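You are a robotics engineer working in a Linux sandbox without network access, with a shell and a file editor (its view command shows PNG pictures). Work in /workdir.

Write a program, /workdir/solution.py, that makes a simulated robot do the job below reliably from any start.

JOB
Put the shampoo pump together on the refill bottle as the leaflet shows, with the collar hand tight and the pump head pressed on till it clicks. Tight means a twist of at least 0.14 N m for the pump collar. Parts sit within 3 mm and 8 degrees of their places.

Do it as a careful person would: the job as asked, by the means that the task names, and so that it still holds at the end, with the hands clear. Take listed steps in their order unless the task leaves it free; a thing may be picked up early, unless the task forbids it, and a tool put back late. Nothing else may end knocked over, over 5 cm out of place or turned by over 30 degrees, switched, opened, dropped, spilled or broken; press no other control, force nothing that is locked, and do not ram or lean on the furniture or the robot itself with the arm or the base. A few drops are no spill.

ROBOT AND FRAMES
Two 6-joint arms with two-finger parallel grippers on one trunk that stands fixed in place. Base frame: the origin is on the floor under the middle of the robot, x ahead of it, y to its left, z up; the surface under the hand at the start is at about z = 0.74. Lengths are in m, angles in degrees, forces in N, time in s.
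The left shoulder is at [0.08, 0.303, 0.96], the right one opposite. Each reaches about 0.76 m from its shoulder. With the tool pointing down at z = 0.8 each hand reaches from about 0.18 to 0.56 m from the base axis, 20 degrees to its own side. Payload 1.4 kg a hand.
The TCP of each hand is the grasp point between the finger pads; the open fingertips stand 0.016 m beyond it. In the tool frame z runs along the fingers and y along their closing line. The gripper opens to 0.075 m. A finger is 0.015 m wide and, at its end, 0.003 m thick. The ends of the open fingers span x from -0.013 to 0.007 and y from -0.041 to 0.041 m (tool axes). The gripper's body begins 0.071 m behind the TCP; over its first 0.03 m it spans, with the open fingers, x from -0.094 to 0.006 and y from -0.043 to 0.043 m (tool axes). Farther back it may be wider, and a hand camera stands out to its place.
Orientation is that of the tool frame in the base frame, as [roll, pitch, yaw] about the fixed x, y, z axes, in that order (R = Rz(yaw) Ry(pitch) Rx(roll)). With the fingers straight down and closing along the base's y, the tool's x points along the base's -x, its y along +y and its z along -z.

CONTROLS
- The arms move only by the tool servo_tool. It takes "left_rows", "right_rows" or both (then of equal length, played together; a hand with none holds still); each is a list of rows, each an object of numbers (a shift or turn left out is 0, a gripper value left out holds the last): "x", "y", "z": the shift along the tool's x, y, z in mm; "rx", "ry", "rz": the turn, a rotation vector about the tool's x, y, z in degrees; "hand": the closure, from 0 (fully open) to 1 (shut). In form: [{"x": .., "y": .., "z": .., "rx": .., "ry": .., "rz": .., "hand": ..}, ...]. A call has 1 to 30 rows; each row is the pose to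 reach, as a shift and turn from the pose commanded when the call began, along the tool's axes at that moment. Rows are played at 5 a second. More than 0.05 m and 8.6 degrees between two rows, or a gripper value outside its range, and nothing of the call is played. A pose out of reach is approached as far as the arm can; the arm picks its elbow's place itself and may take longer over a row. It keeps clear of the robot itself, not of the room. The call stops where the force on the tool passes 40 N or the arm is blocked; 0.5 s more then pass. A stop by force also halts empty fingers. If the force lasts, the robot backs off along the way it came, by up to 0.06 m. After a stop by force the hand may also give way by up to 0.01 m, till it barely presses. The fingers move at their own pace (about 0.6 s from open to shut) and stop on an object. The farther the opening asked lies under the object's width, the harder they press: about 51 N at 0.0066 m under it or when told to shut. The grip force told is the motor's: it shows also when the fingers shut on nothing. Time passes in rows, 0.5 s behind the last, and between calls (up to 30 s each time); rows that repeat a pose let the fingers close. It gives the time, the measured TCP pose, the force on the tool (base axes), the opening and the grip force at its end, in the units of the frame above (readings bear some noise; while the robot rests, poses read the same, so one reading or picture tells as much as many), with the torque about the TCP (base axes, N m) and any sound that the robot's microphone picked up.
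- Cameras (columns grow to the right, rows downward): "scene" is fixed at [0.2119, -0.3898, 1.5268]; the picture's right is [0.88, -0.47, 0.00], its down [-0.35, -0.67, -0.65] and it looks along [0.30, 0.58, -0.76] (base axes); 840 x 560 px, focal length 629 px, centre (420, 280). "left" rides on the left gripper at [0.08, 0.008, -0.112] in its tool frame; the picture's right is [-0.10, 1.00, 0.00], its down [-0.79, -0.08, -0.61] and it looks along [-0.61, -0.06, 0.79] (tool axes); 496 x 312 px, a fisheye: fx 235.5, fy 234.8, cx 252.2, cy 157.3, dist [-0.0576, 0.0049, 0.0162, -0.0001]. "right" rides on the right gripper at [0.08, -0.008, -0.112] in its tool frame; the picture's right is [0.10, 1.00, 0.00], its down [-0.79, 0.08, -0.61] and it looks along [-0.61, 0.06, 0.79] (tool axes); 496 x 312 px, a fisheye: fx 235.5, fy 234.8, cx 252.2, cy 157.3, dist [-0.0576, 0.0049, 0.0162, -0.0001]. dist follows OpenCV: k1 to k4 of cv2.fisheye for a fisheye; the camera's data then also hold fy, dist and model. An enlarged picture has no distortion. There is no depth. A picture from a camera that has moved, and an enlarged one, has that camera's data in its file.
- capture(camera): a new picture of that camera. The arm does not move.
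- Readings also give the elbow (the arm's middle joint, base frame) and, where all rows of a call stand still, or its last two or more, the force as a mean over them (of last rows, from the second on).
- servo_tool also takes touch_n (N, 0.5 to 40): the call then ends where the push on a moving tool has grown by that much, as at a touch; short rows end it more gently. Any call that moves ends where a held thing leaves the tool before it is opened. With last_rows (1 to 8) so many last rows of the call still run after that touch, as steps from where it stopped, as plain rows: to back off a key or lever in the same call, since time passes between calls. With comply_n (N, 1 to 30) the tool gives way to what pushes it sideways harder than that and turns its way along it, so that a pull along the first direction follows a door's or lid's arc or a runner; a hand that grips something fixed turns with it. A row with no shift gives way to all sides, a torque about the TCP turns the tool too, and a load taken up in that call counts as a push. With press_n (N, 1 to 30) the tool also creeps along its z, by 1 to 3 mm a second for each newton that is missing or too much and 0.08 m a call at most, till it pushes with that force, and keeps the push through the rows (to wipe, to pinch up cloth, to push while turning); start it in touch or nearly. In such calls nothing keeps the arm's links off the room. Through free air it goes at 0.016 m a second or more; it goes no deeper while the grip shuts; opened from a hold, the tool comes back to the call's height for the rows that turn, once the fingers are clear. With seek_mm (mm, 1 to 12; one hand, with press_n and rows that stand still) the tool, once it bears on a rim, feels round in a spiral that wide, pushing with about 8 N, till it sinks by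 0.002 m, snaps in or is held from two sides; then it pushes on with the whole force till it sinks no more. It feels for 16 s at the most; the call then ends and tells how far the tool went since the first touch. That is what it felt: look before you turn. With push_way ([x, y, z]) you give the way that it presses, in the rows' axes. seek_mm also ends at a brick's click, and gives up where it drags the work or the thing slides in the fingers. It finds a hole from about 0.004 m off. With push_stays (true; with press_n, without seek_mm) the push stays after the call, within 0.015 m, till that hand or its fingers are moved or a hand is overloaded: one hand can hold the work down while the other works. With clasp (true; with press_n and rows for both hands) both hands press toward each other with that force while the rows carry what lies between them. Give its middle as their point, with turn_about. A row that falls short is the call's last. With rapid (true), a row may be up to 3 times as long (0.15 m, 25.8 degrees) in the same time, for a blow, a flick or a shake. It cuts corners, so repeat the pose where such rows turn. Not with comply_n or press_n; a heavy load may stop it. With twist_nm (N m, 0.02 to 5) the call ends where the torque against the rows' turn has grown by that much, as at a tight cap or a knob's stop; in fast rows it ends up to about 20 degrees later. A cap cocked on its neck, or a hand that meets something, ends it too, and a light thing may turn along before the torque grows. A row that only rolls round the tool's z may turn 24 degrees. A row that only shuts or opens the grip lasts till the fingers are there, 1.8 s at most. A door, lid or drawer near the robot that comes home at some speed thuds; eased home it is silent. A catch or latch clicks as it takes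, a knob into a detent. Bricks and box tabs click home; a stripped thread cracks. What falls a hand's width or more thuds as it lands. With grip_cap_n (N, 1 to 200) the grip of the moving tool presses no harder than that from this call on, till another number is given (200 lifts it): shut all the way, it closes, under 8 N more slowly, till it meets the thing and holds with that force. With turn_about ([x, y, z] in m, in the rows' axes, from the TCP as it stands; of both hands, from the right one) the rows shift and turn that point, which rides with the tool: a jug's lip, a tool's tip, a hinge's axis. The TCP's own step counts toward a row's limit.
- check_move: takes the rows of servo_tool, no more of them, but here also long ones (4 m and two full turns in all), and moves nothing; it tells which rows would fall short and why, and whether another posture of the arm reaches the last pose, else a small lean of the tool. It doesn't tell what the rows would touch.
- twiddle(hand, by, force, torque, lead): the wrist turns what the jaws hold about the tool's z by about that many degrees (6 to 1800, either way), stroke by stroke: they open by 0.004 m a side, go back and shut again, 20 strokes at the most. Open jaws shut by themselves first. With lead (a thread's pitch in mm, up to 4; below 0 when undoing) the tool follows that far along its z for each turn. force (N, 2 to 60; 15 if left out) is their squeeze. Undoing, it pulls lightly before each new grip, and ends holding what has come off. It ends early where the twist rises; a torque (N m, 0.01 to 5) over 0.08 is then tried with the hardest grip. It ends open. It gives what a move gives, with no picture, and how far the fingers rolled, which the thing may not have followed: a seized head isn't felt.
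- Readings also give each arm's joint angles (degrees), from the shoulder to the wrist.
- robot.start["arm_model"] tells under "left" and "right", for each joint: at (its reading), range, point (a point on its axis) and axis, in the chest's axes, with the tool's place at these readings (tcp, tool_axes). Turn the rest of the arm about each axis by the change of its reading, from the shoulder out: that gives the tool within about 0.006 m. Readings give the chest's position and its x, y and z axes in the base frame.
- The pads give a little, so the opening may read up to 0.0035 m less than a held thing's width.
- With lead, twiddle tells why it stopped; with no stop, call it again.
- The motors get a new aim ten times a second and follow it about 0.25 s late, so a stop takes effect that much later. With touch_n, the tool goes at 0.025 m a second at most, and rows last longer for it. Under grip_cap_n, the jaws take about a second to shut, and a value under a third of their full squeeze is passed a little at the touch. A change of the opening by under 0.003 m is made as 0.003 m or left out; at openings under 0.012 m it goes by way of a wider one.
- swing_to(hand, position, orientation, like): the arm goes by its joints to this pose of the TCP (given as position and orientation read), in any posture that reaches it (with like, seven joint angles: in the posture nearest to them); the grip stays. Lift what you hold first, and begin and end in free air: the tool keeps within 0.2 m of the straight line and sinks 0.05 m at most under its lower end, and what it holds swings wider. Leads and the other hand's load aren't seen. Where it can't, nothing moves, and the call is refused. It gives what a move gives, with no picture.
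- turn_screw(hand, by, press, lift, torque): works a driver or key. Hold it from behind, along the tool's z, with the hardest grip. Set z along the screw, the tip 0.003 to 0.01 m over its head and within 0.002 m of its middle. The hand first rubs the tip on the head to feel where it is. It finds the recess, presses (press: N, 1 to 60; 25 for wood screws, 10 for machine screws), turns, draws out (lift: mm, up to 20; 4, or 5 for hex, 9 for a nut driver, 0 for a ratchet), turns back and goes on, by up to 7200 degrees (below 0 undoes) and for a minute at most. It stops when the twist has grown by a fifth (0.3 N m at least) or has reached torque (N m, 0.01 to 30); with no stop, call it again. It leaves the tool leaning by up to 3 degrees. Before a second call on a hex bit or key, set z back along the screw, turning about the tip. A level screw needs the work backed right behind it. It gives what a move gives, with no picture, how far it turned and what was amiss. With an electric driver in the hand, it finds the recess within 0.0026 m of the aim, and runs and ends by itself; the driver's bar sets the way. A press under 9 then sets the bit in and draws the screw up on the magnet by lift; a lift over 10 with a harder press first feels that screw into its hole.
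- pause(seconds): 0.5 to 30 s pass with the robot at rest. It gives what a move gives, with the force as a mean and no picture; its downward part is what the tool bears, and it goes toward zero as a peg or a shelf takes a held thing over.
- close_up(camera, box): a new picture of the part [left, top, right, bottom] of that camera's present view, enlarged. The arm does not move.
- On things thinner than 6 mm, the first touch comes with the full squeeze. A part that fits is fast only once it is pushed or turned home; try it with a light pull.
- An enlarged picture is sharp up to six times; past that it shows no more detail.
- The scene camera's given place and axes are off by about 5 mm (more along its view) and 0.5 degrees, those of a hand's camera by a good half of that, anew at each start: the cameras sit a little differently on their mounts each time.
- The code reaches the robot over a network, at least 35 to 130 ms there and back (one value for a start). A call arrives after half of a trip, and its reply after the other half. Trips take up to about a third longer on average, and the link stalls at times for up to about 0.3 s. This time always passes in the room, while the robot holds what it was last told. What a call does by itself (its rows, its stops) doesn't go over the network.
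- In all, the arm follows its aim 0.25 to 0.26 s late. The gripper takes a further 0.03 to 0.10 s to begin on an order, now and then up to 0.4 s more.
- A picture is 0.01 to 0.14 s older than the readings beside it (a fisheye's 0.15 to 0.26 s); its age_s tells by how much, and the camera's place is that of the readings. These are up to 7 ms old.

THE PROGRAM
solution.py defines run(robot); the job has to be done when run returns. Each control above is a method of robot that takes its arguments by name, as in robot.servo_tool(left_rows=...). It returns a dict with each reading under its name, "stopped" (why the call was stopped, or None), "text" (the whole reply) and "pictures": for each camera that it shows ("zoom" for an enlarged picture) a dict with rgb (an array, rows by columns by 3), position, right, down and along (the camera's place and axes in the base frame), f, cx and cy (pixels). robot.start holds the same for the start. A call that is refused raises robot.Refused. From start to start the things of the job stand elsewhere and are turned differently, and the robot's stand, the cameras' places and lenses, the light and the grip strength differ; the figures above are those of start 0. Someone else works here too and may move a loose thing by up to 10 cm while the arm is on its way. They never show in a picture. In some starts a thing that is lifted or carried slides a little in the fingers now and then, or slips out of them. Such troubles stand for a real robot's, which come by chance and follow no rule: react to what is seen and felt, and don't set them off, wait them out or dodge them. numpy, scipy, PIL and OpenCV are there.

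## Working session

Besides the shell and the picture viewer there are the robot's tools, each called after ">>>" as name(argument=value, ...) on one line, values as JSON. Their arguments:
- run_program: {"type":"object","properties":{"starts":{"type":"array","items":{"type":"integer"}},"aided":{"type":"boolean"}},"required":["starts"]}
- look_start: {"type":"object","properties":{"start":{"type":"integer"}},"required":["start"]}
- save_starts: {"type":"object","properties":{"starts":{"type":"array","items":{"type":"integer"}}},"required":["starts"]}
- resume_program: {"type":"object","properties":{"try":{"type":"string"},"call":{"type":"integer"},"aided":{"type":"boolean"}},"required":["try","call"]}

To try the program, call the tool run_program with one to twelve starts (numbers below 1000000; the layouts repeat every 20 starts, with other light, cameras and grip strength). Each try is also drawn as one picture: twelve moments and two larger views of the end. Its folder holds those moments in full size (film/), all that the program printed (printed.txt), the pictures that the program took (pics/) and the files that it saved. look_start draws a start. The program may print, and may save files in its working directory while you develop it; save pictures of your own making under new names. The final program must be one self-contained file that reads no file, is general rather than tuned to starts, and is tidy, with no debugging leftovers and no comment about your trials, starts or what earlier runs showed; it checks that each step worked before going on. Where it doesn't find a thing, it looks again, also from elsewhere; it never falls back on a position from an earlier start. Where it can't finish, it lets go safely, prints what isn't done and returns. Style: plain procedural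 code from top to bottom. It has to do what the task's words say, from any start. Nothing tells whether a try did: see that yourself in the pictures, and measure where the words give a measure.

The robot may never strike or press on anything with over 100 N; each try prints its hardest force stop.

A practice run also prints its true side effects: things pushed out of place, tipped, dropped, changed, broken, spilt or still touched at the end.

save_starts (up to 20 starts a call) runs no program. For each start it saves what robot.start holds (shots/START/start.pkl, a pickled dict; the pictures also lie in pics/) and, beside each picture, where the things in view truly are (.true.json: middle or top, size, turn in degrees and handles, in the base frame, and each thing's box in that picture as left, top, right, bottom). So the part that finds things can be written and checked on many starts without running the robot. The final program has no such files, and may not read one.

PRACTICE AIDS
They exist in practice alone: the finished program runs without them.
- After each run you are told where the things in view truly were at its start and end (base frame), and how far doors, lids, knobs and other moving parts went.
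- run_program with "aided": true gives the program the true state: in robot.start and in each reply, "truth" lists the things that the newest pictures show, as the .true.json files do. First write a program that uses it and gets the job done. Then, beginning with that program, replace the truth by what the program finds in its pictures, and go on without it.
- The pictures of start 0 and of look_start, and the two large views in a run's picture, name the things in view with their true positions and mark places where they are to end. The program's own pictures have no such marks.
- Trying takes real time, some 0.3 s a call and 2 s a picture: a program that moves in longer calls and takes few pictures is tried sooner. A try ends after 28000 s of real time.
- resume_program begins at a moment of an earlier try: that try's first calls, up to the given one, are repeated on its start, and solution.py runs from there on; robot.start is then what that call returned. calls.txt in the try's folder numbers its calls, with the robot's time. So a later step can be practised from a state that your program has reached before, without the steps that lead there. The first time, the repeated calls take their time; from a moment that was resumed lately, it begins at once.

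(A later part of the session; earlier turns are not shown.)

```bash
cd /workdir; cat src/a_base.py src/f_robot.py
```

```text
"""Assemble the shampoo pump on its refill bottle. Lengths are in mm, angles in degrees."""
import collections
import contextlib
import functools
import itertools

import cv2
import numpy as np
from scipy.ndimage import map_coordinates
from scipy.sparse import coo_matrix
from scipy.sparse.csgraph import connected_components
from scipy.spatial import ConvexHull
from scipy.spatial.transform import Rotation

RAD = np.pi / 180
UP = np.array([0.0, 0.0, 1.0])
TABLE = 740.0


# ---------------------------------------------------------------- poses

def rot(vector):
    return Rotation.from_rotvec(np.asarray(vector, float) * RAD).as_matrix()


def rotvec(R):
    return Rotation.from_matrix(R[..., :3, :3]).as_rotvec() / RAD


def pose(R=np.eye(3), p=(0, 0, 0)):
    T = np.eye(4)
    T[:3, :3], T[:3, 3] = R[:3, :3], p
    return T


def shift(x=0.0, y=0.0, z=0.0):
    return pose(p=(x, y, z))


def turn(axis, angle):
    i, j = (axis + 1) % 3, (axis + 2) % 3
    T = np.eye(4)
    T[i, i] = T[j, j] = np.cos(angle * RAD)
    T[j, i] = np.sin(angle * RAD)
    T[i, j] = -T[j, i]
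    return T


def rx(angle):
    return turn(0, angle)


def ry(angle):
    return turn(1, angle)


def rz(angle):
    return turn(2, angle)


def inv(T):
    return pose(T[:3, :3].T, -T[:3, :3].T @ T[:3, 3])


def at(T, points):
    return np.asarray(points, float) @ T[:3, :3].T + T[:3, 3]


def norm(v):
    return np.sqrt(np.einsum("...i,...i", v, v))


def unit(v):
    v = np.asarray(v, float)
    return v / np.maximum(norm(v), 1e-9)[..., None]


def angle_between(a, b):
    return np.degrees(np.arccos(np.clip(unit(a) @ unit(b), -1, 1)))


def tipping(a, b):
    """The shortest rotation that takes direction a to direction b."""
    return rot(unit(np.cross(a, b) + [1e-9, 0, 0]) * angle_between(a, b))


def moved(T, frame, step):
    """T after a shift and a turn that are given in the axes of frame, about its origin."""
    return frame @ pose(rot(step[3:]), step[:3]) @ inv(frame) @ T


def nudged(T, step):
    """T after a shift and a turn about its own origin, in base axes."""
    return moved(T, shift(*T[:3, 3]), step)


def gap(A, B):
    """The step that nudges A onto B."""
    return np.r_[B[:3, 3] - A[:3, 3], rotvec(B[:3, :3] @ A[:3, :3].T)]


def heading(v):
    return np.degrees(np.arctan2(v[1], v[0]))


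def wrap(angle):
    return (angle + 180) % 360 - 180


# ---------------------------------------------------------------- arms

SIDE = {"left": 1, "right": -1}
OTHER = {"left": "right", "right": "left"}
LOW = np.array([-148.0, -88, 2, -88, 2, -118])
HIGH = np.array([173.0, 118, 175, 88, 178, 118])
SHOULDER, UPPER_ARM, FOREARM, ELBOW_BEND, WRIST = 20.0, 264.0, 252.3, 13.76, 74.0
HAND = np.array([44.0, 0, 166.3])
FLEX = np.array([0, 0.04, 0.15, 0.25, 0.55, 0])  # degrees of give per N m of weight


def chain(hand, q):
    """The tool pose at the joint angles q, with a point on each joint and its axis."""
    s = SIDE[hand]
    j1 = shift(60, 300 * s, 960) @ rz(-s * q[0])
    j2 = j1 @ shift(SHOULDER) @ ry(q[1])
    j3 = j2 @ shift(z=UPPER_ARM) @ ry(q[2] - ELBOW_BEND)
    j4 = j3 @ shift(z=FOREARM) @ ry(q[3] + ELBOW_BEND)
    j5 = j4 @ shift(z=WRIST) @ rx(-s * (q[4] - 90))
    j6 = j5 @ rz(-s * q[5])
    points = np.array([j[:3, 3] for j in (j1, j2, j3, j4, j5, j6)])
    axes = np.array([-s * UP, j2[:3, 1], j2[:3, 1], j2[:3, 1], -s * j5[:3, 0], -s * j6[:3, 2]])
    return j6 @ shift(*HAND), points, axes


def forward(hand, q):
    return chain(hand, q)[0]


def inverse(hand, T):
    """Joint angles for the tool pose T, or None where it is out of reach."""
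    s = SIDE[hand]
    w = at(T, -HAND) - [60, 300 * s, 960]
    swing = heading(w)
    z = rz(-swing)[:3, :3] @ T[:3, 2]
    pitch = np.degrees(np.arctan2(z[0], z[2])) % 360
    lean = np.degrees(np.arcsin(np.clip(z[1], -1, 1)))
    out = np.hypot(w[0], w[1]) - SHOULDER - WRIST * np.sin(pitch * RAD)
    up = w[2] - WRIST * np.cos(pitch * RAD)
    c = (out ** 2 + up ** 2 - UPPER_ARM ** 2 - FOREARM ** 2) / (2 * UPPER_ARM * FOREARM)
    if abs(c) > 1:
        return None
    elbow = np.arccos(c)
    q2 = np.degrees(np.arctan2(out, up) - np.arctan2(FOREARM * np.sin(elbow), UPPER_ARM + FOREARM * c))
    q3 = np.degrees(elbow) + ELBOW_BEND
    roll = heading((rz(swing) @ ry(pitch) @ rx(-lean))[:3, :3].T @ T[:3, 0])
    return np.array([-s * swing, q2, q3, pitch - q2 - q3, 90 + s * lean, -s * roll])


def sag(hand, q):
    """How far the arm's own weight bends each joint past its motor."""
    T, points, axes = chain(hand, q)
    centres = np.vstack([(points[1:4] + points[2:5]) / 2, at(T, [[-44, 0, -140], [-40, 0, -90]])])
    weights = np.array([11.8, 9.8, 4.4, 3.9, 3.9]) * np.triu(np.ones((6, 5)), -1)
    lever = (weights @ centres - weights.sum(1)[:, None] * points) / 1000
    return FLEX * (lever[:, 0] * axes[:, 1] - lever[:, 1] * axes[:, 0])


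def read_pose(reply, hand):
    R = Rotation.from_euler("xyz", reply[hand + "_orientation"], degrees=True).as_matrix()
    return pose(R, np.array(reply[hand + "_position"]) * 1000)


def read_joints(reply, hand):
    return np.delete(np.array(reply[hand + "_joint angles"], float), 2)



# ---------------------------------------------------------------- driving the arms

PLAY = np.array([0.27, 0.66, 0.5, 0.45, 0.42, 0.4])  # how far friction lets each joint trail its command
DROOP = np.array([0, 0, 0.17, 0, 0, 0])
FINESSE = np.array([0.1, 0, 0.6, 1, 1, 1])  # how well each joint serves for the smallest sideways moves
STIFFNESS = np.array([80, 80, 80, 10, 10, 10]) * RAD  # N m per degree
JAWS = shift(y=1.2)  # the middle between the fingers, seen from the tool frame

arms = {}           # for each hand: its calibration, its last readings, its command and what it holds
places = {}         # the pose of each thing that is not in a hand
unsure = set()      # things that have to be looked for before they are taken
built = ["bottle"]  # the bottle and the parts that are on it
fixed = {}          # bodies that are only to be kept clear of
sounds = []         # what the microphone has picked up
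clock = {"now": 0}  # the robot's time in s


def true_pose(hand, q):
    """Where the jaws really are when the motors read q."""
    arm = arms[hand]
    return arm["base"] @ forward(hand, q + arm["offset"] + sag(hand, q)) @ JAWS


def tool(hand):
    return true_pose(hand, arms[hand]["q"])


def joints_for(hand, T, spare=2.0):
    """The motor angles that bring the jaws to T, or None where a joint would have less than spare left."""
    q = inverse(hand, inv(arms[hand]["base"]) @ T @ inv(JAWS))
    if q is None:
        return None
    q = q - arms[hand]["offset"]
    if (q < LOW + spare).any() or (q > HIGH - spare).any() or q[2] < ELBOW_BEND + 8 + spare:
        return None
    return q - sag(hand, q)


def note(reply):
    for hand, arm in arms.items():
        q = inverse(hand, read_pose(reply, hand))
        arm["q"] = read_joints(reply, hand) if q is None else q
        arm["opening"] = reply[hand + "_grip_width"] * 1000
    sounds.append(str(reply.get("heard", "")))
    clock["now"] = reply["time"]
    return reply


def ease(robot, hand):
    """Set the hand's command to where the hand is, so that it is known again and presses on nothing."""
    arm = arms[hand]
    arm["command"] = q = arm["q"]
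    T = forward(hand, q)
    angles = Rotation.from_matrix(T[:3, :3]).as_euler("xyz", degrees=True)
    try:
        note(robot.swing_to(hand=hand, position=(T[:3, 3] / 1000).tolist(), orientation=angles.tolist(),
                            like=np.insert(q, 2, 0).tolist()))
    except robot.Refused:
        pass


def split(hand, start, end):
    """The fewest rows that take a hand from one posture to the next."""
    step = gap(forward(hand, start), forward(hand, end))
    return np.linspace(start, end, int(max(norm(step[:3]) / 44, norm(step[3:]) / 7.8)) + 2)[1:]


def command(robot, paths, **options):
    """Send joint commands for one or both hands. Returns the last reply."""
    paths = {hand: np.vstack([split(hand, a, b) for a, b in itertools.pairwise([arms[hand]["command"], *path])])
             for hand, path in paths.items()}
    count = max(len(path) for path in paths.values())
    for first in range(0, count, 30):
        rows = {}
        for hand, path in paths.items():
            start = inv(forward(hand, arms[hand]["command"]))
            part = [path[min(i, len(path) - 1)] for i in range(first, min(first + 30, count))]
            steps = [start @ forward(hand, q) for q in part]
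            rows[hand + "_rows"] = [dict(zip(("x", "y", "z", "rx", "ry", "rz"), np.r_[T[:3, 3], rotvec(T)].tolist()))
                                    for T in steps]
            arms[hand]["command"] = part[-1]
        reply = note(robot.servo_tool(**rows, **options))
        if reply["stopped"]:
            for hand in paths:
                ease(robot, hand)
            break
    return reply


def follow(robot, paths, **options):
    """Take the joints through these angles, leading each by its play. Returns the last reply."""
    commands = {}
    for hand, path in paths.items():
        arm = arms[hand]
        last, lead, commands[hand] = arm["q"], arm["command"] + DROOP - arm["q"], []
        for q in [*path, path[-1]]:
            lead = np.clip(lead + 8 * (q - last), -PLAY, PLAY)
            commands[hand].append(q - DROOP + lead)
            last = q
    return command(robot, commands, **options)


def paced(count):
    """Fractions of a way for count rows, starting and ending slowly."""
    t = np.arange(1, count + 1) / count
    return 0.45 * t + 0.55 * t * t * (3 - 2 * t)


def sweep(hand, start, end, speed=1.0):
    """Rows straight through joint space, none longer than a row may be."""
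    poses = [forward(hand, start + (end - start) * t) for t in np.linspace(0, 1, 9)]
    steps = np.array([gap(a, b) for a, b in zip(poses, poses[1:])])
    count = 8 * max(norm(steps[:, :3]).max() / 30, norm(steps[:, 3:]).max() / 5.6) / speed
    return [start + (end - start) * t for t in paced(int(count) + 1)]


def glide(robot, hand, goal, pace=12.0, **options):
    """Move the jaws on a straight line, pace mm a row. Returns whether nothing stopped them."""
    start = tool(hand)
    step = gap(start, goal)
    count = int(max(norm(step[:3]) / pace, norm(step[3:]) / 3)) + 1
    path = [joints_for(hand, nudged(start, step * t), -1) for t in paced(count)]
    path = list(itertools.takewhile(lambda q: q is not None, path))
    return bool(path) and not follow(robot, {hand: path}, **options)["stopped"] and len(path) == count


def turn_joints(robot, hand, step, rows):
    """Turn the joints by a small step, in so many rows."""
    if follow(robot, {hand: arms[hand]["q"] + np.outer(paced(int(rows) + 2), step)})["stopped"]:
        raise RuntimeError(f"the {hand} hand was stopped short")


def levers(hand, point):
    """How far a point that rides with the jaws moves for a degree of each joint."""
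    return np.array([at(true_pose(hand, arms[hand]["q"] + step), point) for step in np.eye(6)]) - at(tool(hand), point)


def dip(hand, depth):
    """The step of the shoulder alone that lowers the jaws by so much. The other joints stick, so its way is sure."""
    return np.eye(6)[1] * -depth / levers(hand, np.zeros(3))[1, 2]


def creep(robot, hand, point, way):
    """Shift the line along which a dip takes a point that rides with the jaws, with the two joints that do it best."""
    arm, start, J = arms[hand], at(tool(hand), point), levers(hand, point)
    flatten = np.c_[np.eye(2), -J[1, :2] / J[1, 2]].T
    J, step = J @ flatten, np.zeros(6)
    pair = max(map(list, itertools.combinations(range(6), 2)),
               key=lambda pair: abs(np.linalg.det(J[pair])) * FINESSE[pair].prod())
    for _ in range(4):
        step[pair] = np.linalg.solve(J[pair].T, way - (at(tool(hand), point) - start) @ flatten)
        sense = np.sign(step) * (abs(step) * norm(J) > 0.25)
        log("    creep", pair, way - (at(tool(hand), point) - start) @ flatten, (arm["command"] + DROOP - arm["q"])[pair])  # DEBUG
        if not sense.any():
            return
        slack = np.clip(0.7 * PLAY - sense * (arm["command"] + DROOP - arm["q"]), 0, 1.7 * PLAY)
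        command(robot, {hand: [arm["command"] + sense * (abs(step) + slack)] * 2})


def pressing(hand, T, force):
    """The joint angles to aim at for the fingertips at T to press straight down with a force."""
    q = joints_for(hand, T, -30)
    T, points, axes = chain(hand, q)
    return q - force * np.cross(axes, at(T, TIPS[:3, 3]) - points)[:, 2] / 1000 * (1 / STIFFNESS + FLEX)


def firmness(hand, T):
    """How hard the fingertips at T can press down before the arm trails its command so far that it counts as blocked."""
    step = gap(forward(hand, pressing(hand, T, 0)), forward(hand, pressing(hand, T, 10))) / 10
    return min(130 / norm(step[:3]), 25 / norm(step[3:]), 34)


def jaws(robot, hand, opening, force=0):
    """Open the jaws to a width, or shut them with a force."""
    options = {"grip_cap_n": force} if force else {}
    rows = [{"hand": float(np.clip(1 - opening / OPEN, 0, 1))}] * (4 if force else 1)
    arms[hand]["shut"] = bool(force)
    return note(robot.servo_tool(**{hand + "_rows": rows}, **options))


# ---------------------------------------------------------------- taking pictures

def camera_pose(picture):
    u, _, v = np.linalg.svd(np.c_[picture["right"], picture["down"], picture["along"]])
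    return pose(u @ v, np.array(picture["position"]) * 1000)


def bent(lens, angle):
    """How far from the middle of a fisheye picture, in focal lengths, a ray at this angle falls."""
    return angle * (1 + sum(k * angle ** (2 * i + 2) for i, k in enumerate(lens["dist"])))


def gripper(T, opening, margin=0.0):
    """The bodies of a gripper with their poses and margins."""
    fingers = [(FINGERS[side], T @ shift(y=side * opening / 2), margin / 3) for side in (-1, 1)]
    return fingers + [(PALM, T, margin)]


def locate_view(view):
    """Work out from a view's readings where its camera and the two grippers were."""
    hand, poses = view["hand"], {hand: true_pose(hand, q) for hand, (q, _) in view["readings"].items()}
    view["T"] = poses[hand] @ arms[hand]["mount"]
    other = OTHER[hand]
    view["hands"] = (gripper(poses[hand], view["readings"][hand][1], 1.5)
                     + gripper(poses[other], view["readings"][other][1], 5) + [(CAMERA, poses[other], 5)])
    return view


def close_up(robot, hand, point, radius):
    """An enlarged picture from a hand's camera of what lies within radius of a point, or None if out of view."""
    arm = arms[hand]
    lens, p = arm["lens"], at(inv(tool(hand) @ arm["mount"]), point)
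    height, width = lens["size"]
    middle = [lens["cx"], lens["cy"]] + lens["f"] * unit(p[:2]) * bent(lens, angle_between(p, UP) * RAD)
    if not (30 < middle[0] < width - 30 and 0 < middle[1] < height):
        return None
    half = np.clip(lens["f"] * np.arctan(radius / norm(p)), 41, 120)
    middle = np.clip(middle, half, [width - half, height - half])
    picture = robot.close_up(camera=hand, box=np.r_[middle - half, middle + half].round().astype(int).tolist())
    picture = picture["pictures"]["zoom"]
    return locate_view({"rgb": cv2.GaussianBlur(picture["rgb"], (0, 0), 0.8), "f": picture["f"], "cx": picture["cx"],
                        "cy": picture["cy"], "hand": hand, "table": table_tones(picture["rgb"], arm["table"]),
                        "stand": (hand, *arm["q"]), "doubt": np.array([1, 1, 1, 0.12, 0.12, 0.12]),
                        "readings": {h: (a["q"], a["opening"]) for h, a in arms.items()}})


def aimed(hand, eye, target, roll=0.0, lift=18.0):
    """The pose of the jaws at which the camera sees the target from eye, clear of the fingers."""
    along = unit(np.asarray(target, float) - eye)
    right = unit(np.cross(UP, along + [1e-3, 0, 0]))
    right = unit(right - along * (right @ along))
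    return pose(np.c_[right, np.cross(along, right), along], eye) @ rz(roll) @ rx(-lift) @ inv(arms[hand]["mount"])
```

```bash
cd /workdir; cat src/j_plan.py
```

```text
# ---------------------------------------------------------------- keeping clear

LIMBS = [solid("white", blocks=[stud(radius, -30, length + 30, 0, 0)], spacing=100)
         for radius, length in ((48, UPPER_ARM), (45, FOREARM), (40, WRIST), (33, 70))]
GIVE = 3.0  # fingertips may come this much closer to the table and the boards than to anything else
BOUNDS = np.array([[60, -560, TABLE - GIVE], [760, 700, 1500]])
REST = np.array([5.0, 9, 105, 80, 90, 0])


def joints(hand, q):
    """Where the shoulder, the elbow, the two wrist joints and the wrist's motor are."""
    _, points, axes = chain(hand, q + arms[hand]["offset"])
    return at(arms[hand]["base"], [*points[1:5], points[4] + 62 * SIDE[hand] * axes[4]])


def limbs(hand, q, margin):
    ends = joints(hand, q)
    return [(body, pose(tipping(UP, b - a), a), margin) for body, a, b in zip(LIMBS, ends, ends[1:])]


def arm_bodies(hand, q, opening, margin=7.0):
    T = true_pose(hand, q)
    return gripper(T, opening, margin) + [(CAMERA, T, margin)] + limbs(hand, q, margin)


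def things(*skipped):
    """The bodies that stand in the way, leaving out the named ones."""
    return [(BODIES[name], shift(z=-GIVE * (name in BOARDS)) @ T, 0)
            for name, T in places.items() if name not in skipped] + list(fixed.values())


def obstacles(hand, *skipped):
    """What a hand has to keep clear of, leaving out the named things."""
    other = OTHER[hand]
    loads = [(BODIES[name], tool(other) @ H, 0) for name, H in arms[other]["holds"].items() if name not in skipped]
    return things(*skipped) + loads + arm_bodies(other, arms[other]["q"], arms[other]["opening"])


def shell(*openings):
    """Points on a gripper whose jaws stand at these openings."""
    fingers = np.vstack([FINGER_SKIN + [0, opening / 2, 0] for opening in openings])
    return np.vstack([fingers, fingers * [1, -1, 1], PALM_SKIN])


def room(points, bodies, spare=0.0, most=8.0):
    """The least distance, up to most, from points to bodies, less what each point is to have to spare."""
    spare, columns = spare + np.zeros(len(points)), points.T.copy()
    low, high = (columns - spare).min(1), (columns + spare).max(1)
    for body, T, margin in bodies:
        middle, reach = at(T, body["middle"]), abs(T[:3, :3]) @ body["half"] + margin + max(most, 0)
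        if (middle - reach < high).all() and (middle + reach > low).all():
            near = (abs(columns - middle[:, None]) - reach[:, None]).max(0) < spare
            if near.any():
                most = min(most, (distance(body, at(inv(T), points[near])) - spare[near]).min() - margin)
    return most


def clearance(hand, q, points, bodies, most=8.0):
    """The room round an arm at q that carries these points. Those far from the fingertips need more of it."""
    T, ends = true_pose(hand, q), joints(hand, q)
    spare = 0.035 * np.hypot(points[:, 0], points[:, 2] - 12)
    points = at(T, points)
    columns = points.T.copy()
    most = min(most, *((columns - spare).min(1) - BOUNDS[0]), *(BOUNDS[1] - columns.max(1)))
    most = min(most, ends[:, 2].min() - 46 - TABLE)
    if abs(q[3]) > 70 or abs(q[4] - 90) > 45:
        most = room(at(T, CAMERA_BLOCKS[1]), limbs(hand, q, -15)[:3], 0, most)
    most = room(points, bodies, spare, most)
    return room(np.vstack([np.linspace(ends[1], ends[2], 7), ends[3:]]), bodies, 50, most)


def laden(hand):
    """Points on a gripper and on what it holds."""
    loads = [at(H, BODIES[name]["skin"]) for name, H in arms[hand]["holds"].items()]
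    return np.vstack([shell(arms[hand]["opening"]), *loads])


def raised(T, away):
    return shift(z=away) @ T


def drawn(T, away):
    """The jaws at T, drawn back along the fingers."""
    return T @ shift(z=-away)


def backed(T, away):
    """The jaws at T, drawn back as nearly upward as can be without a move along their closing line."""
    return shift(*away * unit(UP - T[:3, 1] * T[2, 1])) @ T


def route(hand, goal, berth):
    """Joint angles to pass through on a way to the goal that gives everything this berth, or None."""
    start, points, bodies, rng = arms[hand]["q"], laden(hand), obstacles(hand), np.random.default_rng(0)
    ends = [(true_pose(hand, q)[:3, 3], clearance(hand, q, points, bodies, 20) - 1.5) for q in (start, goal)]

    def passable(q):
        p = true_pose(hand, q)[:3, 3]
        return clearance(hand, q, points, bodies, 20) > min(berth, *(free + berth * norm(p - end) / 160
                                                                         for end, free in ends))

    @functools.cache
    def clear(i, j):
        rows = sweep(hand, nodes[i], nodes[j], 0.6)
        return all(passable(rows[k]) for k in rng.permutation(len(rows)))

    nodes = [start, goal]
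    if clear(0, 1):
        return [goal]
    extra = [joints_for(hand, back(true_pose(hand, q), away))
             for q in nodes for away in (30, 70, 120) for back in (raised, drawn)]
    extra += [q + [swing, 0, 0, 0, 0, 0] for q in nodes for swing in (-15, 15)]
    extra += [start + (goal - start) * t - [0, back, 0, 0, 0, 0] for t in (0, 0.5, 1) for back in (8, 20)] + [REST]
    extra += [start + (goal - start) * rng.random() + rng.normal([0, -10, 0, 0, 0, 0], 20) for _ in range(50)]
    nodes += [q for q in extra if q is not None and (q > LOW + 2).all() and (q < HIGH - 2).all() and passable(q)]
    effort = norm((np.array(nodes)[:, None] - nodes) * [1, 1, 1, 0.6, 0.5, 0.4]) + 5
    ways = [list(itertools.pairwise((0, *via, 1))) for count in (1, 2, 3)
            for via in itertools.permutations(range(2, min(len(nodes), 70 if count < 3 else 22)), count)]
    for way in sorted(ways, key=lambda way: sum(effort[leg] for leg in way)):
        if all(clear(*leg) for leg in (way[0], way[-1], *way)):
            return [nodes[j] for _, j in way]
    return None


# ---------------------------------------------------------------- choosing grasps

FORCE = {"bottle": 35, "seal": 8, "barrel": 25, "ball": 8, "spring": 25, "piston": 12, "collar": 20, "head": 25}
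# Where a thing may be taken: the height on it, its width there, and how far out on the fingers.
SPOTS = {"bottle": [(113, 37, 8)], "seal": [(8.5, 37, 12)], "ball": [(6.5, 13, 11.5)], "spring": [(23, 17.8, 10)],
         "barrel": [(88, 24.5, 7), (96, 24.5, 7), (103, 24.5, 7), (104, 24.5, 9.5), (109, 24.5, 8),
                    (127, 26, 12)],
         "piston": [(41, 11.8, 11.5)], "collar": [(22, 45.8, 7)], "head": [(17.5, 28, 10)]}
# Where it may also be taken to be passed on to the other hand.
PASSING_SPOTS = {"seal": [(3.5, 31.2, 13)], "barrel": [(81, 24.5, 9)], "ball": [], "spring": [(7, 17.8, 10), (4, 17.8, 10)],
                 "piston": [(20, 11.8, 11.5)], "collar": [(12, 45.8, 7)], "head": [(5, 20, 11.5)]}
# For each part: what it is lined up with; the heights of its foot over the bottle's foot at which it begins to fit
# closely, at which it may be let go at the most, and at which it comes to rest; and how far off it still goes in.
Seat = collections.namedtuple("Seat", "base entry drop height play")
SEATS = {"seal": Seat("bottle", 122, 120.5, 116, 2.1), "barrel": Seat("seal", 58, 52, 8, 4),
         "ball": Seat("barrel", 139, 144, 80.5, 4), "spring": Seat("barrel", 139, 134, 95, 1),
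         "piston": Seat("barrel", 139, 130, 125, 2), "collar": Seat("barrel", 131, 122, 117, 1.7),
         "head": Seat("piston", 175, 174.2, 171, 1.9)}
OVER_PISTON = Seat("piston", 143, 140, 137, 1.7)  # the collar finds the piston, which may lean, before the barrel
SNAPPED = Seat("barrel", 139, 166.5, 164, 1)  # the head when it is pressed home
TIGHT = 108.0  # the height of the collar's foot when it is screwed home
AZIMUTHS = np.arange(0, 360, 15)
# A hand, the pose of its jaws in a thing's frame, the thing's width there, and how wide the jaws open for it.
Grasp = collections.namedtuple("Grasp", "hand pose width opening")


def stack_top():
    return max(at(places[name], BODIES[name]["skin"])[:, 2].max() for name in built)


def whole(name):
    """The things that come along when one is taken."""
    return built if name == "bottle" else [name]


def free_hands():
    return [hand for hand in SIDE if not arms[hand]["holds"]]


def grip_pose(height, lean, out):
    """The jaws in a thing's frame, closing across its axis and leaning from it."""
    return shift(z=height) @ ry(180 + lean) @ shift(1, 0, -out)


def hover(name):
    """How far back from its grasp the jaws wait, clear of a thing."""
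    return 85.0 if name == "bottle" and "piston" in built else 50.0


def strain(q):
    """A penalty for joint angles close to their ends, or with the arm stretched out."""
    return ramp(np.minimum(q - LOW, HIGH - q), 14, 2).sum() + 2 * ramp(q[2], 55, 25)


def rating(hand, poses, points, bodies, least):
    """The room that a hand has through these poses, up to 8, less its strain; -99 where that is under least."""
    free, postures = 8, []
    for T in poses[::-1]:
        postures.append(joints_for(hand, T, 3))
        if postures[-1] is None:
            return -99
    for q in postures[::-1]:
        if (free := clearance(hand, q, points, bodies, free)) < least:
            return -99
    return free - max(map(strain, postures))


def lowest(name, G, width):
    """The lowest height to which a part held at G can be brought, with room for the jaws to open."""
    points = shell(width + 0.6, width + 7)
    bodies = [(BODIES[part], places[part], 0) for part in built if part != name]
    heights = np.arange(SEATS[name].height, SEATS[name].drop + 15, 1.5)
    return next((z for z in heights if room(at(places["bottle"] @ shift(z=z) @ G, points), bodies) > -0.6), np.inf)


def grasps(name, spots, leans):
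    """The grasps that a thing's own shape allows: the jaws in its frame at azimuth 0, the width, and the azimuths."""
    own = [(BODIES[part], inv(places[name]) @ places[part], 0) for part in whole(name)]
    for (height, width, out), lean in itertools.product(spots, leans):
        G, points = grip_pose(height, lean, out), shell(width + 4)
        fits = [room(at(rz(a) @ G, points), own) > 1.6 for a in (AZIMUTHS if name in ("head", "bottle") else [0])]
        if any(fits):
            yield G, width, np.broadcast_to(fits, AZIMUTHS.shape)


def exposure(points, eye, bodies):
    """The share of the points that an eye sees past the bodies."""
    seen = np.ones(len(points), bool)
    for body, T, margin in bodies:
        seen[seen] = ~hidden(points[seen], eye, body, T, min(margin, 2))
    return seen.mean()


def in_sight(name, T, camera):
    """How much of a thing at T a camera sees past the post."""
    return exposure(at(T, BODIES[name]["skin"][::4]), camera[:3, 3], [(POST, places[BOARDS[0]], -1)])


def ways_to_take(hand, name, T, G, width, allowed, least):
    """For each azimuth, how well a hand can take a thing at T, and how wide it should open for it."""
    bodies, results = obstacles(hand, *whole(name)), []
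    for azimuth, allow in zip(AZIMUTHS, allowed):
        best, P = (-99, 0), T @ rz(azimuth) @ G
        if allow and P[2, 2] < -0.25 and joints_for(hand, P, 3) is not None:
            poses = [backed(P, away) for away in (0, 12, 28, hover(name))]
            for play in (8, 5.5, 3.5):
                if best[0] < play - 1:
                    opening = min(width + 2 * play, OPEN)
                    value = rating(hand, poses, shell(opening, width), bodies, least)
                    if value > best[0]:
                        own = room(np.vstack([at(P, shell(opening)) for P in poses[:3]]), [(BODIES[name], T, 0)])
                        best = max(best, (min(value, own) if own > 2 else -99, opening))
            if best[0] > -50:
                best = best[0] - 5 * (1 - in_sight(name, T, poses[-1] @ arms[hand]["mount"])), best[1]
        results.append(best)
    return np.array(results).T


def drawbacks(hand, T, nozzle):
    """A penalty for pressing the head on with the jaws at T.

    That takes a firm arm with room to tip, fingers that keep off the nozzle, and a camera that sees under the head.
    """
    tipped = [nudged(T, turn) for turn in 4.5 * np.vstack([np.eye(6)[3:5], -np.eye(6)[3:5]])]
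    return (8 * ramp(firmness(hand, T), 32, 16) + 5 * (rating(hand, tipped, shell(28), [], 4) < -50)
            + 8 * ramp(abs(T[:3, 1] @ nozzle), 0.52, 0.7) + 4 * ramp(-(T @ arms[hand]["mount"])[2, 2], 0.55, 0.9))


def ways_to_leave(hand, name, goal, G, width, spare=2.4):
    """For each azimuth, how well a hand can bring a thing down to its goal and leave it there.

    The other hand can watch best along the closing line of the jaws, so that should run sideways.
    """
    low, high = 0, hover(name)
    if name in SEATS:
        if (height := lowest(name, G, width)) > max(SEATS[name].drop - spare, SEATS[name].height):
            return np.full(len(AZIMUTHS), -99.0)
        low, high = height - SEATS[name].height, stack_top() + 12 - goal[2, 3]
    bodies, points = things(name, *built), shell(width + 20)
    heights = (low, (low + high) / 2, max(high, low + 30))
    ratings = []
    for T in (goal @ rz(azimuth) @ G for azimuth in AZIMUTHS):
        value = rating(hand, [raised(T, up) for up in heights], points, bodies, 4) + 2.5 * abs(T[1, 1])
        if name == "head" and value > -50:
            value -= drawbacks(hand, T, goal[:3, 0])
        ratings.append(value - low / 10 - 3 * (1 + G[2, 2]))
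    return np.array(ratings)


def stances(name):
    """The poses that a thing may be taken to have: most are the same all round, and the spring at both ends."""
    T = places[name] if name in ("head", "bottle") else places[name] @ rz(heading(places[name][2, :2]))
    return [T] + [T @ shift(z=2 * BODIES[name]["middle"][2]) @ rx(180)] * (name == "spring")


def loose_grasps(name):
    """The grasps on a part, whatever they serve for, best first: rating, grasp, and the stance that it goes with."""
    shapes = grasps(name, SPOTS[name] + PASSING_SPOTS[name], range(-180, 180, 5))
    found = [(value, Grasp(hand, rz(azimuth) @ G, width, opening), T)
             for (G, width, allowed), hand, T in itertools.product(shapes, SIDE, stances(name))
             for value, opening, azimuth in zip(*ways_to_take(hand, name, T, G, width, allowed, -3.5), AZIMUTHS)
             if value > -50]
    return sorted(found, key=lambda option: -option[0])


def choose_grasp(name, goal):
    """The best grasp for taking a thing straight to a goal, with its rating and the stance that it goes with."""
    options, keyed = [(-99, None, None)], name in ("head", "bottle")
    spots = [(places["collar"][2, 3] - TABLE + 18, 45.8, 8)] if "collar" in whole(name)[1:] else SPOTS[name]
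    for (G, width, allowed), hand, T in itertools.product(grasps(name, spots, range(-110, 111, 10)), free_hands(),
                                                          stances(name)):
        here, openings = ways_to_take(hand, name, T, G, width, allowed, 0.5)
        if here.max() > -50:
            there = ways_to_leave(hand, name, goal, G, width)
            score = here + (there if keyed else there.max())
            k = score.argmax()
            options.append((score[k], Grasp(hand, rz(AZIMUTHS[k]) @ G, width, openings[k]), T))
    return max(options, key=lambda option: option[0])


def meeting_poses(hand, rng):
    """Easy poses of a hand in the free air between the two arms."""
    poses = [pose(R, rng.uniform([290, -130, 900], [470, 130, 1080])) for R in Rotation.random(2500, rng).as_matrix()]
    return [T for T in poses if joints_for(hand, T, 12) is not None]


def meeting(name, giving, taking, poses):
    """The best of these poses for one hand to hold a thing out to the other, with its rating."""
    giver, taker, step, options = giving.hand, taking.hand, inv(giving.pose) @ taking.pose, [(-99, None)]
    carried = np.vstack([shell(giving.width + 14), at(inv(giving.pose), BODIES[name]["skin"])])
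    for T in [T for T in poses if joints_for(taker, T @ step, 10) is not None][:12]:
        first, second = joints_for(giver, T), joints_for(taker, T @ step)
        bodies = things(name) + [(body, P, 15) for body, P, _ in things(name)]
        given = rating(giver, [T, drawn(T, 50)], carried, bodies + limbs(taker, second, 15), 4)
        taken = rating(taker, [T @ step, drawn(T @ step, 50)], shell(taking.opening), bodies + limbs(giver, first, 15), 4)
        options.append((given + taken - (norm(first - REST) + norm(second - REST)) / 60, T))
    return max(options, key=lambda option: option[0])


def choose_handover(name, goal, loose):
    """The best way to take a thing in one of the loose grasps and pass it to the hand that brings it to the goal.

    Returns its rating, the first grasp, the stance that it goes with, and the meeting pose with the second grasp.
    """
    rng, takers = np.random.default_rng(0), {hand: [] for hand in SIDE}
    for (G, width, allowed), hand in itertools.product(grasps(name, SPOTS[name], range(-110, 111, 10)), SIDE):
        there = ways_to_leave(hand, name, goal, G, width)
        there = np.where(allowed, there if name == "head" else there.max(), -99)
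        takers[hand] += [(value, Grasp(hand, rz(azimuth) @ G, width, width + 16))
                         for value, azimuth in zip(there, AZIMUTHS) if value > -50]
    pairs = [(here + there + rng.normal(0, 2), here + there, giving, taking, T)
             for here, giving, T in loose if here > 0.5 for there, taking in takers[OTHER[giving.hand]]]
    poses, options = {hand: meeting_poses(hand, rng) for hand in SIDE}, [(-99, None, None, None)]
    for _, value, giving, taking, T in sorted(pairs, key=lambda pair: -pair[0])[:3000]:
        bodies = gripper(giving.pose, giving.width + 10, 6) + gripper(giving.pose, giving.width, 6)
        points = at(taking.pose, shell(taking.opening, taking.width))
        free = room(points, bodies + [(CAMERA, giving.pose, 6)])
        if free > 2 and room(at(drawn(taking.pose, 20), shell(taking.opening)), bodies) > 2:
            ease_of_it, P = meeting(name, giving, taking, poses[giving.hand])
            options.append((value + 1.5 * free + ease_of_it, giving, T, (P, taking)))
            if sum(option[0] > -50 for option in options) > 30:
                break
    return max(options, key=lambda option: option[0])


def choose_patch(hand, name):
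    """The pose of the jaws for laying a held part on the table, with room round it, as nearly as it rests. Or None."""
    def resting(T):
        return raised(T, TABLE + 1 - at(T, points)[:, 2].min())

    def fall(lean):
        T = resting(ry(lean)) @ H
        tilts = [abs(angle_between(T[:3, 2], UP) - 90 * round(low / 90)) for low, _ in STANCES.get(name, [])]
        return min(tilts, default=0) + 2 * at(T, BODIES[name]["skin"])[:, 2].min() + abs(lean - 180) / 20

    H, points, bodies, options = arms[hand]["holds"][name], laden(hand), obstacles(hand), [(-50, None)]
    lean = min(range(125, 240, 5), key=fall)
    for x, y, yaw in itertools.product((300, 345, 390), (150, 215, 280, 345), range(0, 360, 30)):
        T = resting(shift(x, SIDE[hand] * y) @ rz(yaw) @ ry(lean))
        value = rating(hand, [T, raised(T, 50)], points, bodies, 0)
        options.append((value + room(at(T @ H, BODIES[name]["skin"]), things(), 0, 50) / 5, T))
    return max(options, key=lambda option: option[0])[1]


def collar_grip(azimuth):
    """The pose of the jaws that turn the collar, at an azimuth in the base frame."""
    return pose(rz(azimuth), (*places["bottle"][:2, 3], places["collar"][2, 3])) @ grip_pose(25, 0, 9)


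def choose_hold():
    """How one hand holds the bottle, best from its own side, while the other turns the collar.

    Returns a rating, the grasp on the bottle, and the azimuths from which and to which a stroke may go.
    """
    foot, azimuths, options = places["bottle"][:3, 3], np.arange(0, 720, 10), [(-99, None, 0, 0)]
    for hand, height, lean, azimuth in itertools.product(SIDE, (81, 76, 71), (76, 73, 70, 67), range(0, 360, 5)):
        T = pose(rz(azimuth), foot) @ grip_pose(height, lean, 10)
        held = rating(hand, [backed(T, away) for away in (0, 40, 85)], shell(OPEN), things(*built), 1)
        if held > -50:
            bodies = things(*built) + arm_bodies(hand, joints_for(hand, T), 57)
            ok = [rating(OTHER[hand], [shift(z=up) @ collar_grip(a) for up in (TIGHT - SEATS["collar"].height, 40)],
                         shell(62), bodies, 3) > -50 for a in azimuths[:36]] * 2
            runs = [[a for a, _ in run] for good, run in itertools.groupby(zip(azimuths, ok), lambda x: x[1]) if good]
            run = max(runs, key=len, default=[0])
            span, middle = min(run[-1] - run[0], 160), (run[0] + run[-1]) / 2
            if span >= 30:
                grasp = Grasp(hand, inv(places["bottle"]) @ T, 57.2, OPEN)
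                options.append((held + span / 10 - 3 * SIDE[hand] * T[1, 2], grasp, middle + span / 2, middle - span / 2))
    return max(options, key=lambda option: option[0])
```

```bash
cd /workdir; cat src/k_survey.py src/l_look.py
```

```text
# ---------------------------------------------------------------- the first look round

# Joint angles, well above everything on the table, that show it from many sides and turn every joint.
SURVEY = np.array([[-19, 33, 71, 70, 85, -62], [-13, -11, 136, 3, 75, -51], [23, -6, 134, 6, 106, -82],
                   [14, 39, 61, 79, 96, -20], [12, 29, 77, 65, 105, 50], [5, 13, 109, 20, 58, 71],
                   [-4, -22, 139, 19, 86, -1], [24, -31, 114, 73, 117, 53], [-25, 21, 106, 82, 56, 39]], float)


def wake(robot):
    for hand in SIDE:
        picture = robot.start["pictures"][hand]
        lens = {key: picture[key] for key in ("f", "fy", "cx", "cy", "dist")} | {"size": picture["rgb"].shape[:2]}
        arms[hand] = {"base": np.eye(4), "offset": np.zeros(6), "lens": lens, "holds": {}, "shut": False,
                      "mount": inv(read_pose(robot.start, hand) @ JAWS) @ camera_pose(picture)}
    note(robot.start)
    for hand in SIDE:
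        ease(robot, hand)


def look_round(robot):
    """Take both hands through the survey poses. Returns fisheye shots for calibration and enlarged views."""
    shots, views = [], []
    for step, (left, right) in enumerate([(REST, REST), *zip(SURVEY, np.roll(SURVEY, -4, 0))]):
        follow(robot, {hand: sweep(hand, arms[hand]["q"], q) for hand, q in zip(SIDE, (left, right))})
        note(robot.pause(seconds=0.5))
        for hand, s in SIDE.items():
            rgb = robot.capture(camera=hand)["pictures"][hand]["rgb"]
            shots.append({"hand": hand, "q": arms[hand]["q"], "grey": cv2.cvtColor(rgb, cv2.COLOR_RGB2GRAY)})
            if step == 0:
                arms[hand]["table"] = np.median(tones(rgb[10:90, 150:350]), (0, 1))
                arms[hand]["mount doubt"] = 0.4 if fit_mount(robot, hand) else 3
            else:
                views += [close_up(robot, hand, [500, s * y, TABLE], 170) for y in (90, 350)]
    return shots, [view for view in views if view]


def survey(robot):
    """Look round, calibrate the arms, and enter everything that is seen in places."""
    wake(robot)
    shots, views = look_round(robot)
    spots = calibrate(shots)
    for hand, arm in arms.items():
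        arm["table"] = np.median([tones(view["rgb"][::8, ::8]) for view in views if view["hand"] == hand], (0, 1, 2))
    for view in views:
        locate_view(view)["table"] = table_tones(view["rgb"], arms[view["hand"]]["table"])
    fixed.update(deck=(DECK, np.eye(4), 1.0), leaflet=find_leaflet(spots))
    find_boards(views)
    fixed["wall"] = (WALL, shift(y=np.mean([places[board][1, 3] for board in BOARDS])), 1.0)
    for name in ("bottle", "collar", "piston", "seal", "barrel", "head", "spring", "ball"):
        T, support = find(views, name)
        if support > 0.28:
            places[name] = T
        if support < 0.65 or name == "spring" and T[2, 2] < 0.985:
            unsure.add(name)
    fixed["leaflet"] = find_leaflet(at(level(), spots))


# ---------------------------------------------------------------- going places and looking at things

def travel(robot, hand, *goals):
    """Take an arm on a clear way to the first of these postures that it can get to."""
    ways = (route(hand, goal, berth) for berth in (16, 7) for goal in goals if goal is not None)
    way = next(filter(None, ways), None)
    if way is None:
        raise RuntimeError(f"the {hand} arm has no clear way")
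    path = [q for a, b in itertools.pairwise([arms[hand]["q"], *way]) for q in sweep(hand, a, b)]
    if follow(robot, {hand: path})["stopped"] or abs(arms[hand]["q"] - way[-1]).max() > 6:
        log("  off", hand, arms[hand]["q"], way[-1])  # DEBUG
        raise RuntimeError(f"the {hand} arm did not get through")


def park(robot, hand):
    if abs(arms[hand]["q"] - REST).max() > 5:
        travel(robot, hand, REST)


def viewpoints(hand, target, distances, elevations, bodies):
    """Clear postures in which a hand's camera faces a target: joint angles, and where the camera then is."""
    points, found = laden(hand), []
    for away, azimuth, elevation in itertools.product(distances, range(0, 360, 20), elevations):
        eye = target + at(rz(azimuth) @ ry(-elevation), [away, 0, 0])
        postures = [joints_for(hand, aimed(hand, eye, target, roll), 6) for roll in range(-135, 181, 45)]
        for q in sorted((q for q in postures if q is not None), key=lambda q: norm(q - REST)):
            if clearance(hand, q, points, bodies, 18) >= 18:
                found.append((q, eye))
                break
    return found


def next_view(robot, hand, options, target, eyes):
    """Go to the viewpoint that adds most to those in eyes. Options hold joint angles, eye and exposure."""
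    def worth(option):
        q, eye, seen = option
        fresh = min([angle_between(eye - target, other - target) for other in eyes] + [65]) / 65
        return seen * fresh - abs(q - arms[hand]["q"]).max() / 600 - norm(eye - target) / 1000

    for q, eye, _ in sorted(options, key=worth, reverse=True)[:5]:
        if route(hand, q, 16):
            travel(robot, hand, q)
            eyes.append(eye)
            return True
    return False


def look_at(robot, hand, name, middle, radius):
    """Enlarged views from three sides of the place where a thing is sought."""
    park(robot, OTHER[hand])
    points, others = middle + disc(min(radius / 2, 25), 0), around(name)
    elevations, options = (25, 40) if name == "bottle" else (38, 55, 72), []
    for away in (165, 240, 330):
        if len(options) < 6:
            options += [(q, eye, exposure(points, eye, others))
                        for q, eye in viewpoints(hand, middle, [away + 0.7 * radius], elevations, obstacles(hand))]
    eyes = []
    views = [close_up(robot, hand, middle, radius) for _ in range(3) if next_view(robot, hand, options, middle, eyes)]
    return [view for view in views if view]


def middle_of(name, T=None):
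    return at(places[name] if T is None else T, BODIES[name]["middle"])


def set_bottle(T):
    """Enter the bottle, with all that is on it, upright at the place and turn of T."""
    T = shift(*T[:3, 3]) @ rz(heading(T[:3, 0]))
    places.update({name: T @ inv(places["bottle"]) @ places[name] for name in built[1:]}, bottle=T)


def search(robot, hand, name, middle, radius, least):
    """Look for a thing within radius of a point, and enter it where it is seen. Returns whether it is."""
    views = look_at(robot, hand, name, middle, radius)
    T, support = find(views, name, middle[:2] + [[-radius], [radius]]) if len(views) > 1 else (None, 0)
    if support > least and name == "bottle":
        set_bottle(pose(places.get(name, T), T[:3, 3]))
    elif support > least:
        places[name] = T
    return support > least


def locate(robot, name):
    """Measure a thing from close by. Where it is not where it was, search farther and farther from there."""
    def looker(middle, turn=0):
        hands = sorted(free_hands(), key=lambda hand: -SIDE[hand] * middle[1])
        return hands[turn % len(hands)]

    near = BODIES[name]["radius"] + 25
    last = middle_of(name) if name in places else np.array([480, 300 if name in PARTS[:4] else -100, TABLE + 20])
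    tiles = [np.array([x, y, last[2]]) for x in (310, 530) for y in (-300, -110, 90, 290, 470)]
    found = name in places and search(robot, looker(last), name, last, near, SEEN + 0.05)
    for turn, middle in [(0, last), (1, last), *((0, tile) for tile in sorted(tiles, key=lambda t: norm(t - last)))]:
        found = found or (search(robot, looker(middle, turn), name, middle, 140, 0.3)
                          and search(robot, looker(middle_of(name), turn), name, middle_of(name), near, SEEN))
    if not found:
        raise RuntimeError(f"the {name} is nowhere to be seen")
    unsure.discard(name)
    report(name)  # DEBUG


def lose(name):
    """Enter a thing that is not where it was as lying somewhere about or below there."""
    T = raised(places[name], TABLE - at(places[name], BODIES[name]["skin"])[:, 2].min())
    if name == "bottle":
        set_bottle(T)
    elif name not in built:
        places[name] = T
    unsure.add(name)


def refit(robot, hand, name, doubt):
    """Correct the place of a thing that a hand is about to take, by that hand's picture."""
    middle, radius = middle_of(name), BODIES[name]["radius"] + 12
    if name == "bottle":
        middle, radius = at(places[name], 100 * UP), 60
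    if in_sight(name, places[name], tool(hand) @ arms[hand]["mount"]) < 0.5:
        return
    view = close_up(robot, hand, middle, radius)
    views = [dict(view, doubt=view["doubt"] / 5)] if view else []
    poses, support, _ = fit_hard(views, {name: guess(name, places[name], doubt)}, around(name), [name], 9)
    log("refit", name, support[name], gap(places[name], poses[name]))  # DEBUG
    if support[name] < SEEN - 0.1 * (name in ("ball", "spring")):
        lose(name)
        raise RuntimeError(f"the {name} is not where it was")
    if name == "bottle":
        set_bottle(poses[name])
    else:
        places[name] = poses[name]


def mouth(name, T=None):
    """The middle of the top of a thing."""
    return at(places[name] if T is None else T, UP * 2 * BODIES[name]["middle"][2])


def watch(robot, hand, name):
    """Take the other hand's camera to where it sees from the side how a held part goes onto the bottle."""
    watcher, target, q = OTHER[hand], mouth(SEATS[name].base), arms[hand]["q"]
    foot = at(tool(hand), arms[hand]["holds"][name][:3, 3])
    down = joints_for(hand, shift(z=TABLE + SEATS[name].drop - 10 - foot[2]) @ tool(hand), -30)
    postures = [q for q in (q, down, joints_for(hand, shift(z=45) @ tool(hand), -30)) if q is not None]
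    bodies = obstacles(watcher) + [body for q in postures[1:] for body in arm_bodies(hand, q, 65)]
    screen = [body for q in postures[:2] for body in arm_bodies(hand, q, arms[hand]["opening"])]
    points, closing = np.vstack([target + disc(14, 0, count=8), target + disc(9, 12, count=8)]), tool(hand)[:3, 1]
    options = [(q, eye, exposure(points, eye, screen) * (0.1 + abs(unit(eye - target) @ closing)))
               for q, eye in viewpoints(watcher, target, (200, 260), (6, 18, 30), bodies)]
    seen = next_view(robot, watcher, options, target, [(tool(hand) @ arms[hand]["mount"])[:3, 3]])
    log("watch", seen, len(options), arms[watcher]["q"], unit((tool(watcher) @ arms[watcher]["mount"])[:3, 3] - target) @ closing)  # DEBUG


def top_views(robot, hand, top):
    """What a hand's camera shows of the bottle from its shoulder up to a point, and the other one's if that is near."""
    bottom = at(places["bottle"], 100 * UP)
    views = [close_up(robot, eye, (bottom + top) / 2, norm(top - bottom) / 2 + 22) for eye in (hand, OTHER[hand])
             if norm((tool(eye) @ arms[eye]["mount"])[:3, 3] - bottom) < 400]
    return [view for view in views if view]


def compare(views, name, part, doubt=1.0, sure=True):
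    """Fit a guess of a part together with the bottle and what is on it, and enter those where the first view has them.

    Returns the part's pose and the share of its edges that are borne out, or None if the bottle is not seen. If sure,
    the part is sought harder. The piston is fitted by itself where a part may make it lean.
    """
    views = [dict(view, doubt=view["doubt"] * np.repeat((3.5, 2) if k else 0.2, 3 if k else 6))
             for k, view in enumerate(views)]
    loose = ["piston"] * ("piston" in built and (name == "head" or name not in places))
    if "piston" in built and not loose:
        places["piston"] = places["bottle"] @ shift(z=SEATS["piston"].height)
    guesses = {"bottle": guess("bottle", places["bottle"], np.array([2.5, 2, 0.3, 0.01]) * doubt, name, *loose)}
    if loose:
        guesses["piston"] = guess("piston", places["piston"], np.array([2.5, 2, 3, 0.01]) * doubt)
    guesses[name] = part
    poses, support, cams = fit_hard(views, guesses, around("bottle", name), ["bottle"] + [name] * sure)
    log("compare", name, support, *(gap(guesses[n][1], poses[n]) for n in guesses), "cam", *(gap(v["T"], cams[v["stand"]])[:3] for v in views[1:]))  # DEBUG
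    if support["bottle"] < SEEN:
        return None
    set_bottle(shift(*mouth("bottle", poses["bottle"]) - mouth("bottle")) @ places["bottle"])
    if loose and support["piston"] > SEEN:
        places["piston"] = raised(poses["piston"], places["piston"][2, 3] - poses["piston"][2, 3])
    return poses[name], support[name]


def measure(robot, hand, name, doubt):
    """Measure a held part against what it goes onto. Returns its pose in the bottle's frame."""
    T = tool(hand) @ arms[hand]["holds"][name]
    slack = {"ball": (1.5, 0.3, 1.5, 0.01, 0.01, 0.01), "spring": (2.5, 0.3, 2.5, 0.01, 1.8, 0.01)}
    part = BODIES[name], T, tool(hand) @ TIPS, np.array(slack.get(name, (2.5, 0.5, 2.5, 1.5, 8, 3))) * doubt
    if not (result := compare(top_views(robot, hand, mouth(name, T)), name, part, doubt, name != "ball")):
        raise RuntimeError("the bottle is not where it was")
    T, support = result
    if support < 0.3 and name != "ball":
        raise RuntimeError(f"the {name} is not seen in the hand")
    arms[hand]["holds"][name] = inv(tool(hand)) @ T
    return inv(places["bottle"]) @ T


def inspect(views, name, starts, doubt=(1.5, 3, 4, 4)):
    """Seek a part on the bottle near these poses, and enter it. All poses are in the bottle's frame; None if unseen."""
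    best, least, seen = None, SEEN, False
    for start in starts:
        if result := compare(views, name, guess(name, places["bottle"] @ start, doubt), 1, name != "spring"):
            (T, support), seen = result, True
            log("inspect", name, support, inv(places["bottle"]) @ T)  # DEBUG
            if support > least:
                best, least = inv(places["bottle"]) @ T, support + 0.03
    if not seen:
        raise RuntimeError("the bottle is not where it was")
    if best is not None:
        places[name] = places["bottle"] @ best
    return best


def check_on(robot, name, starts, good):
    """Seek a part that has been let go, from where the hands are, and from close by unless all is seen to be good."""
    top = at(places["bottle"], 180 * UP)
    hand = min(SIDE, key=lambda hand: norm(tool(hand)[:3, 3] - top))
    with contextlib.suppress(RuntimeError):
        if good(T := inspect(top_views(robot, hand, top), name, starts)):
            return T
    return inspect(look_at(robot, hand, "bottle", top - 40 * UP, 60), name, starts, (2, 6, 6, 6))


def read_label(robot):
    """Find from its label how the bottle is turned."""
    middle = at(places["bottle"], 50 * UP)
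    views = [view for hand in free_hands() for view in look_at(robot, hand, "bottle", middle, 60)]
    yaw, plainness = label_yaw(views, places["bottle"]) if views else (0, 0)
    log("label", yaw, plainness, heading(places["bottle"][:3, 0])), report("bottle")  # DEBUG
    if plainness < 0.6:
        raise RuntimeError("the label is not to be seen")
    set_bottle(pose(rz(yaw), places["bottle"][:3, 3]))
```

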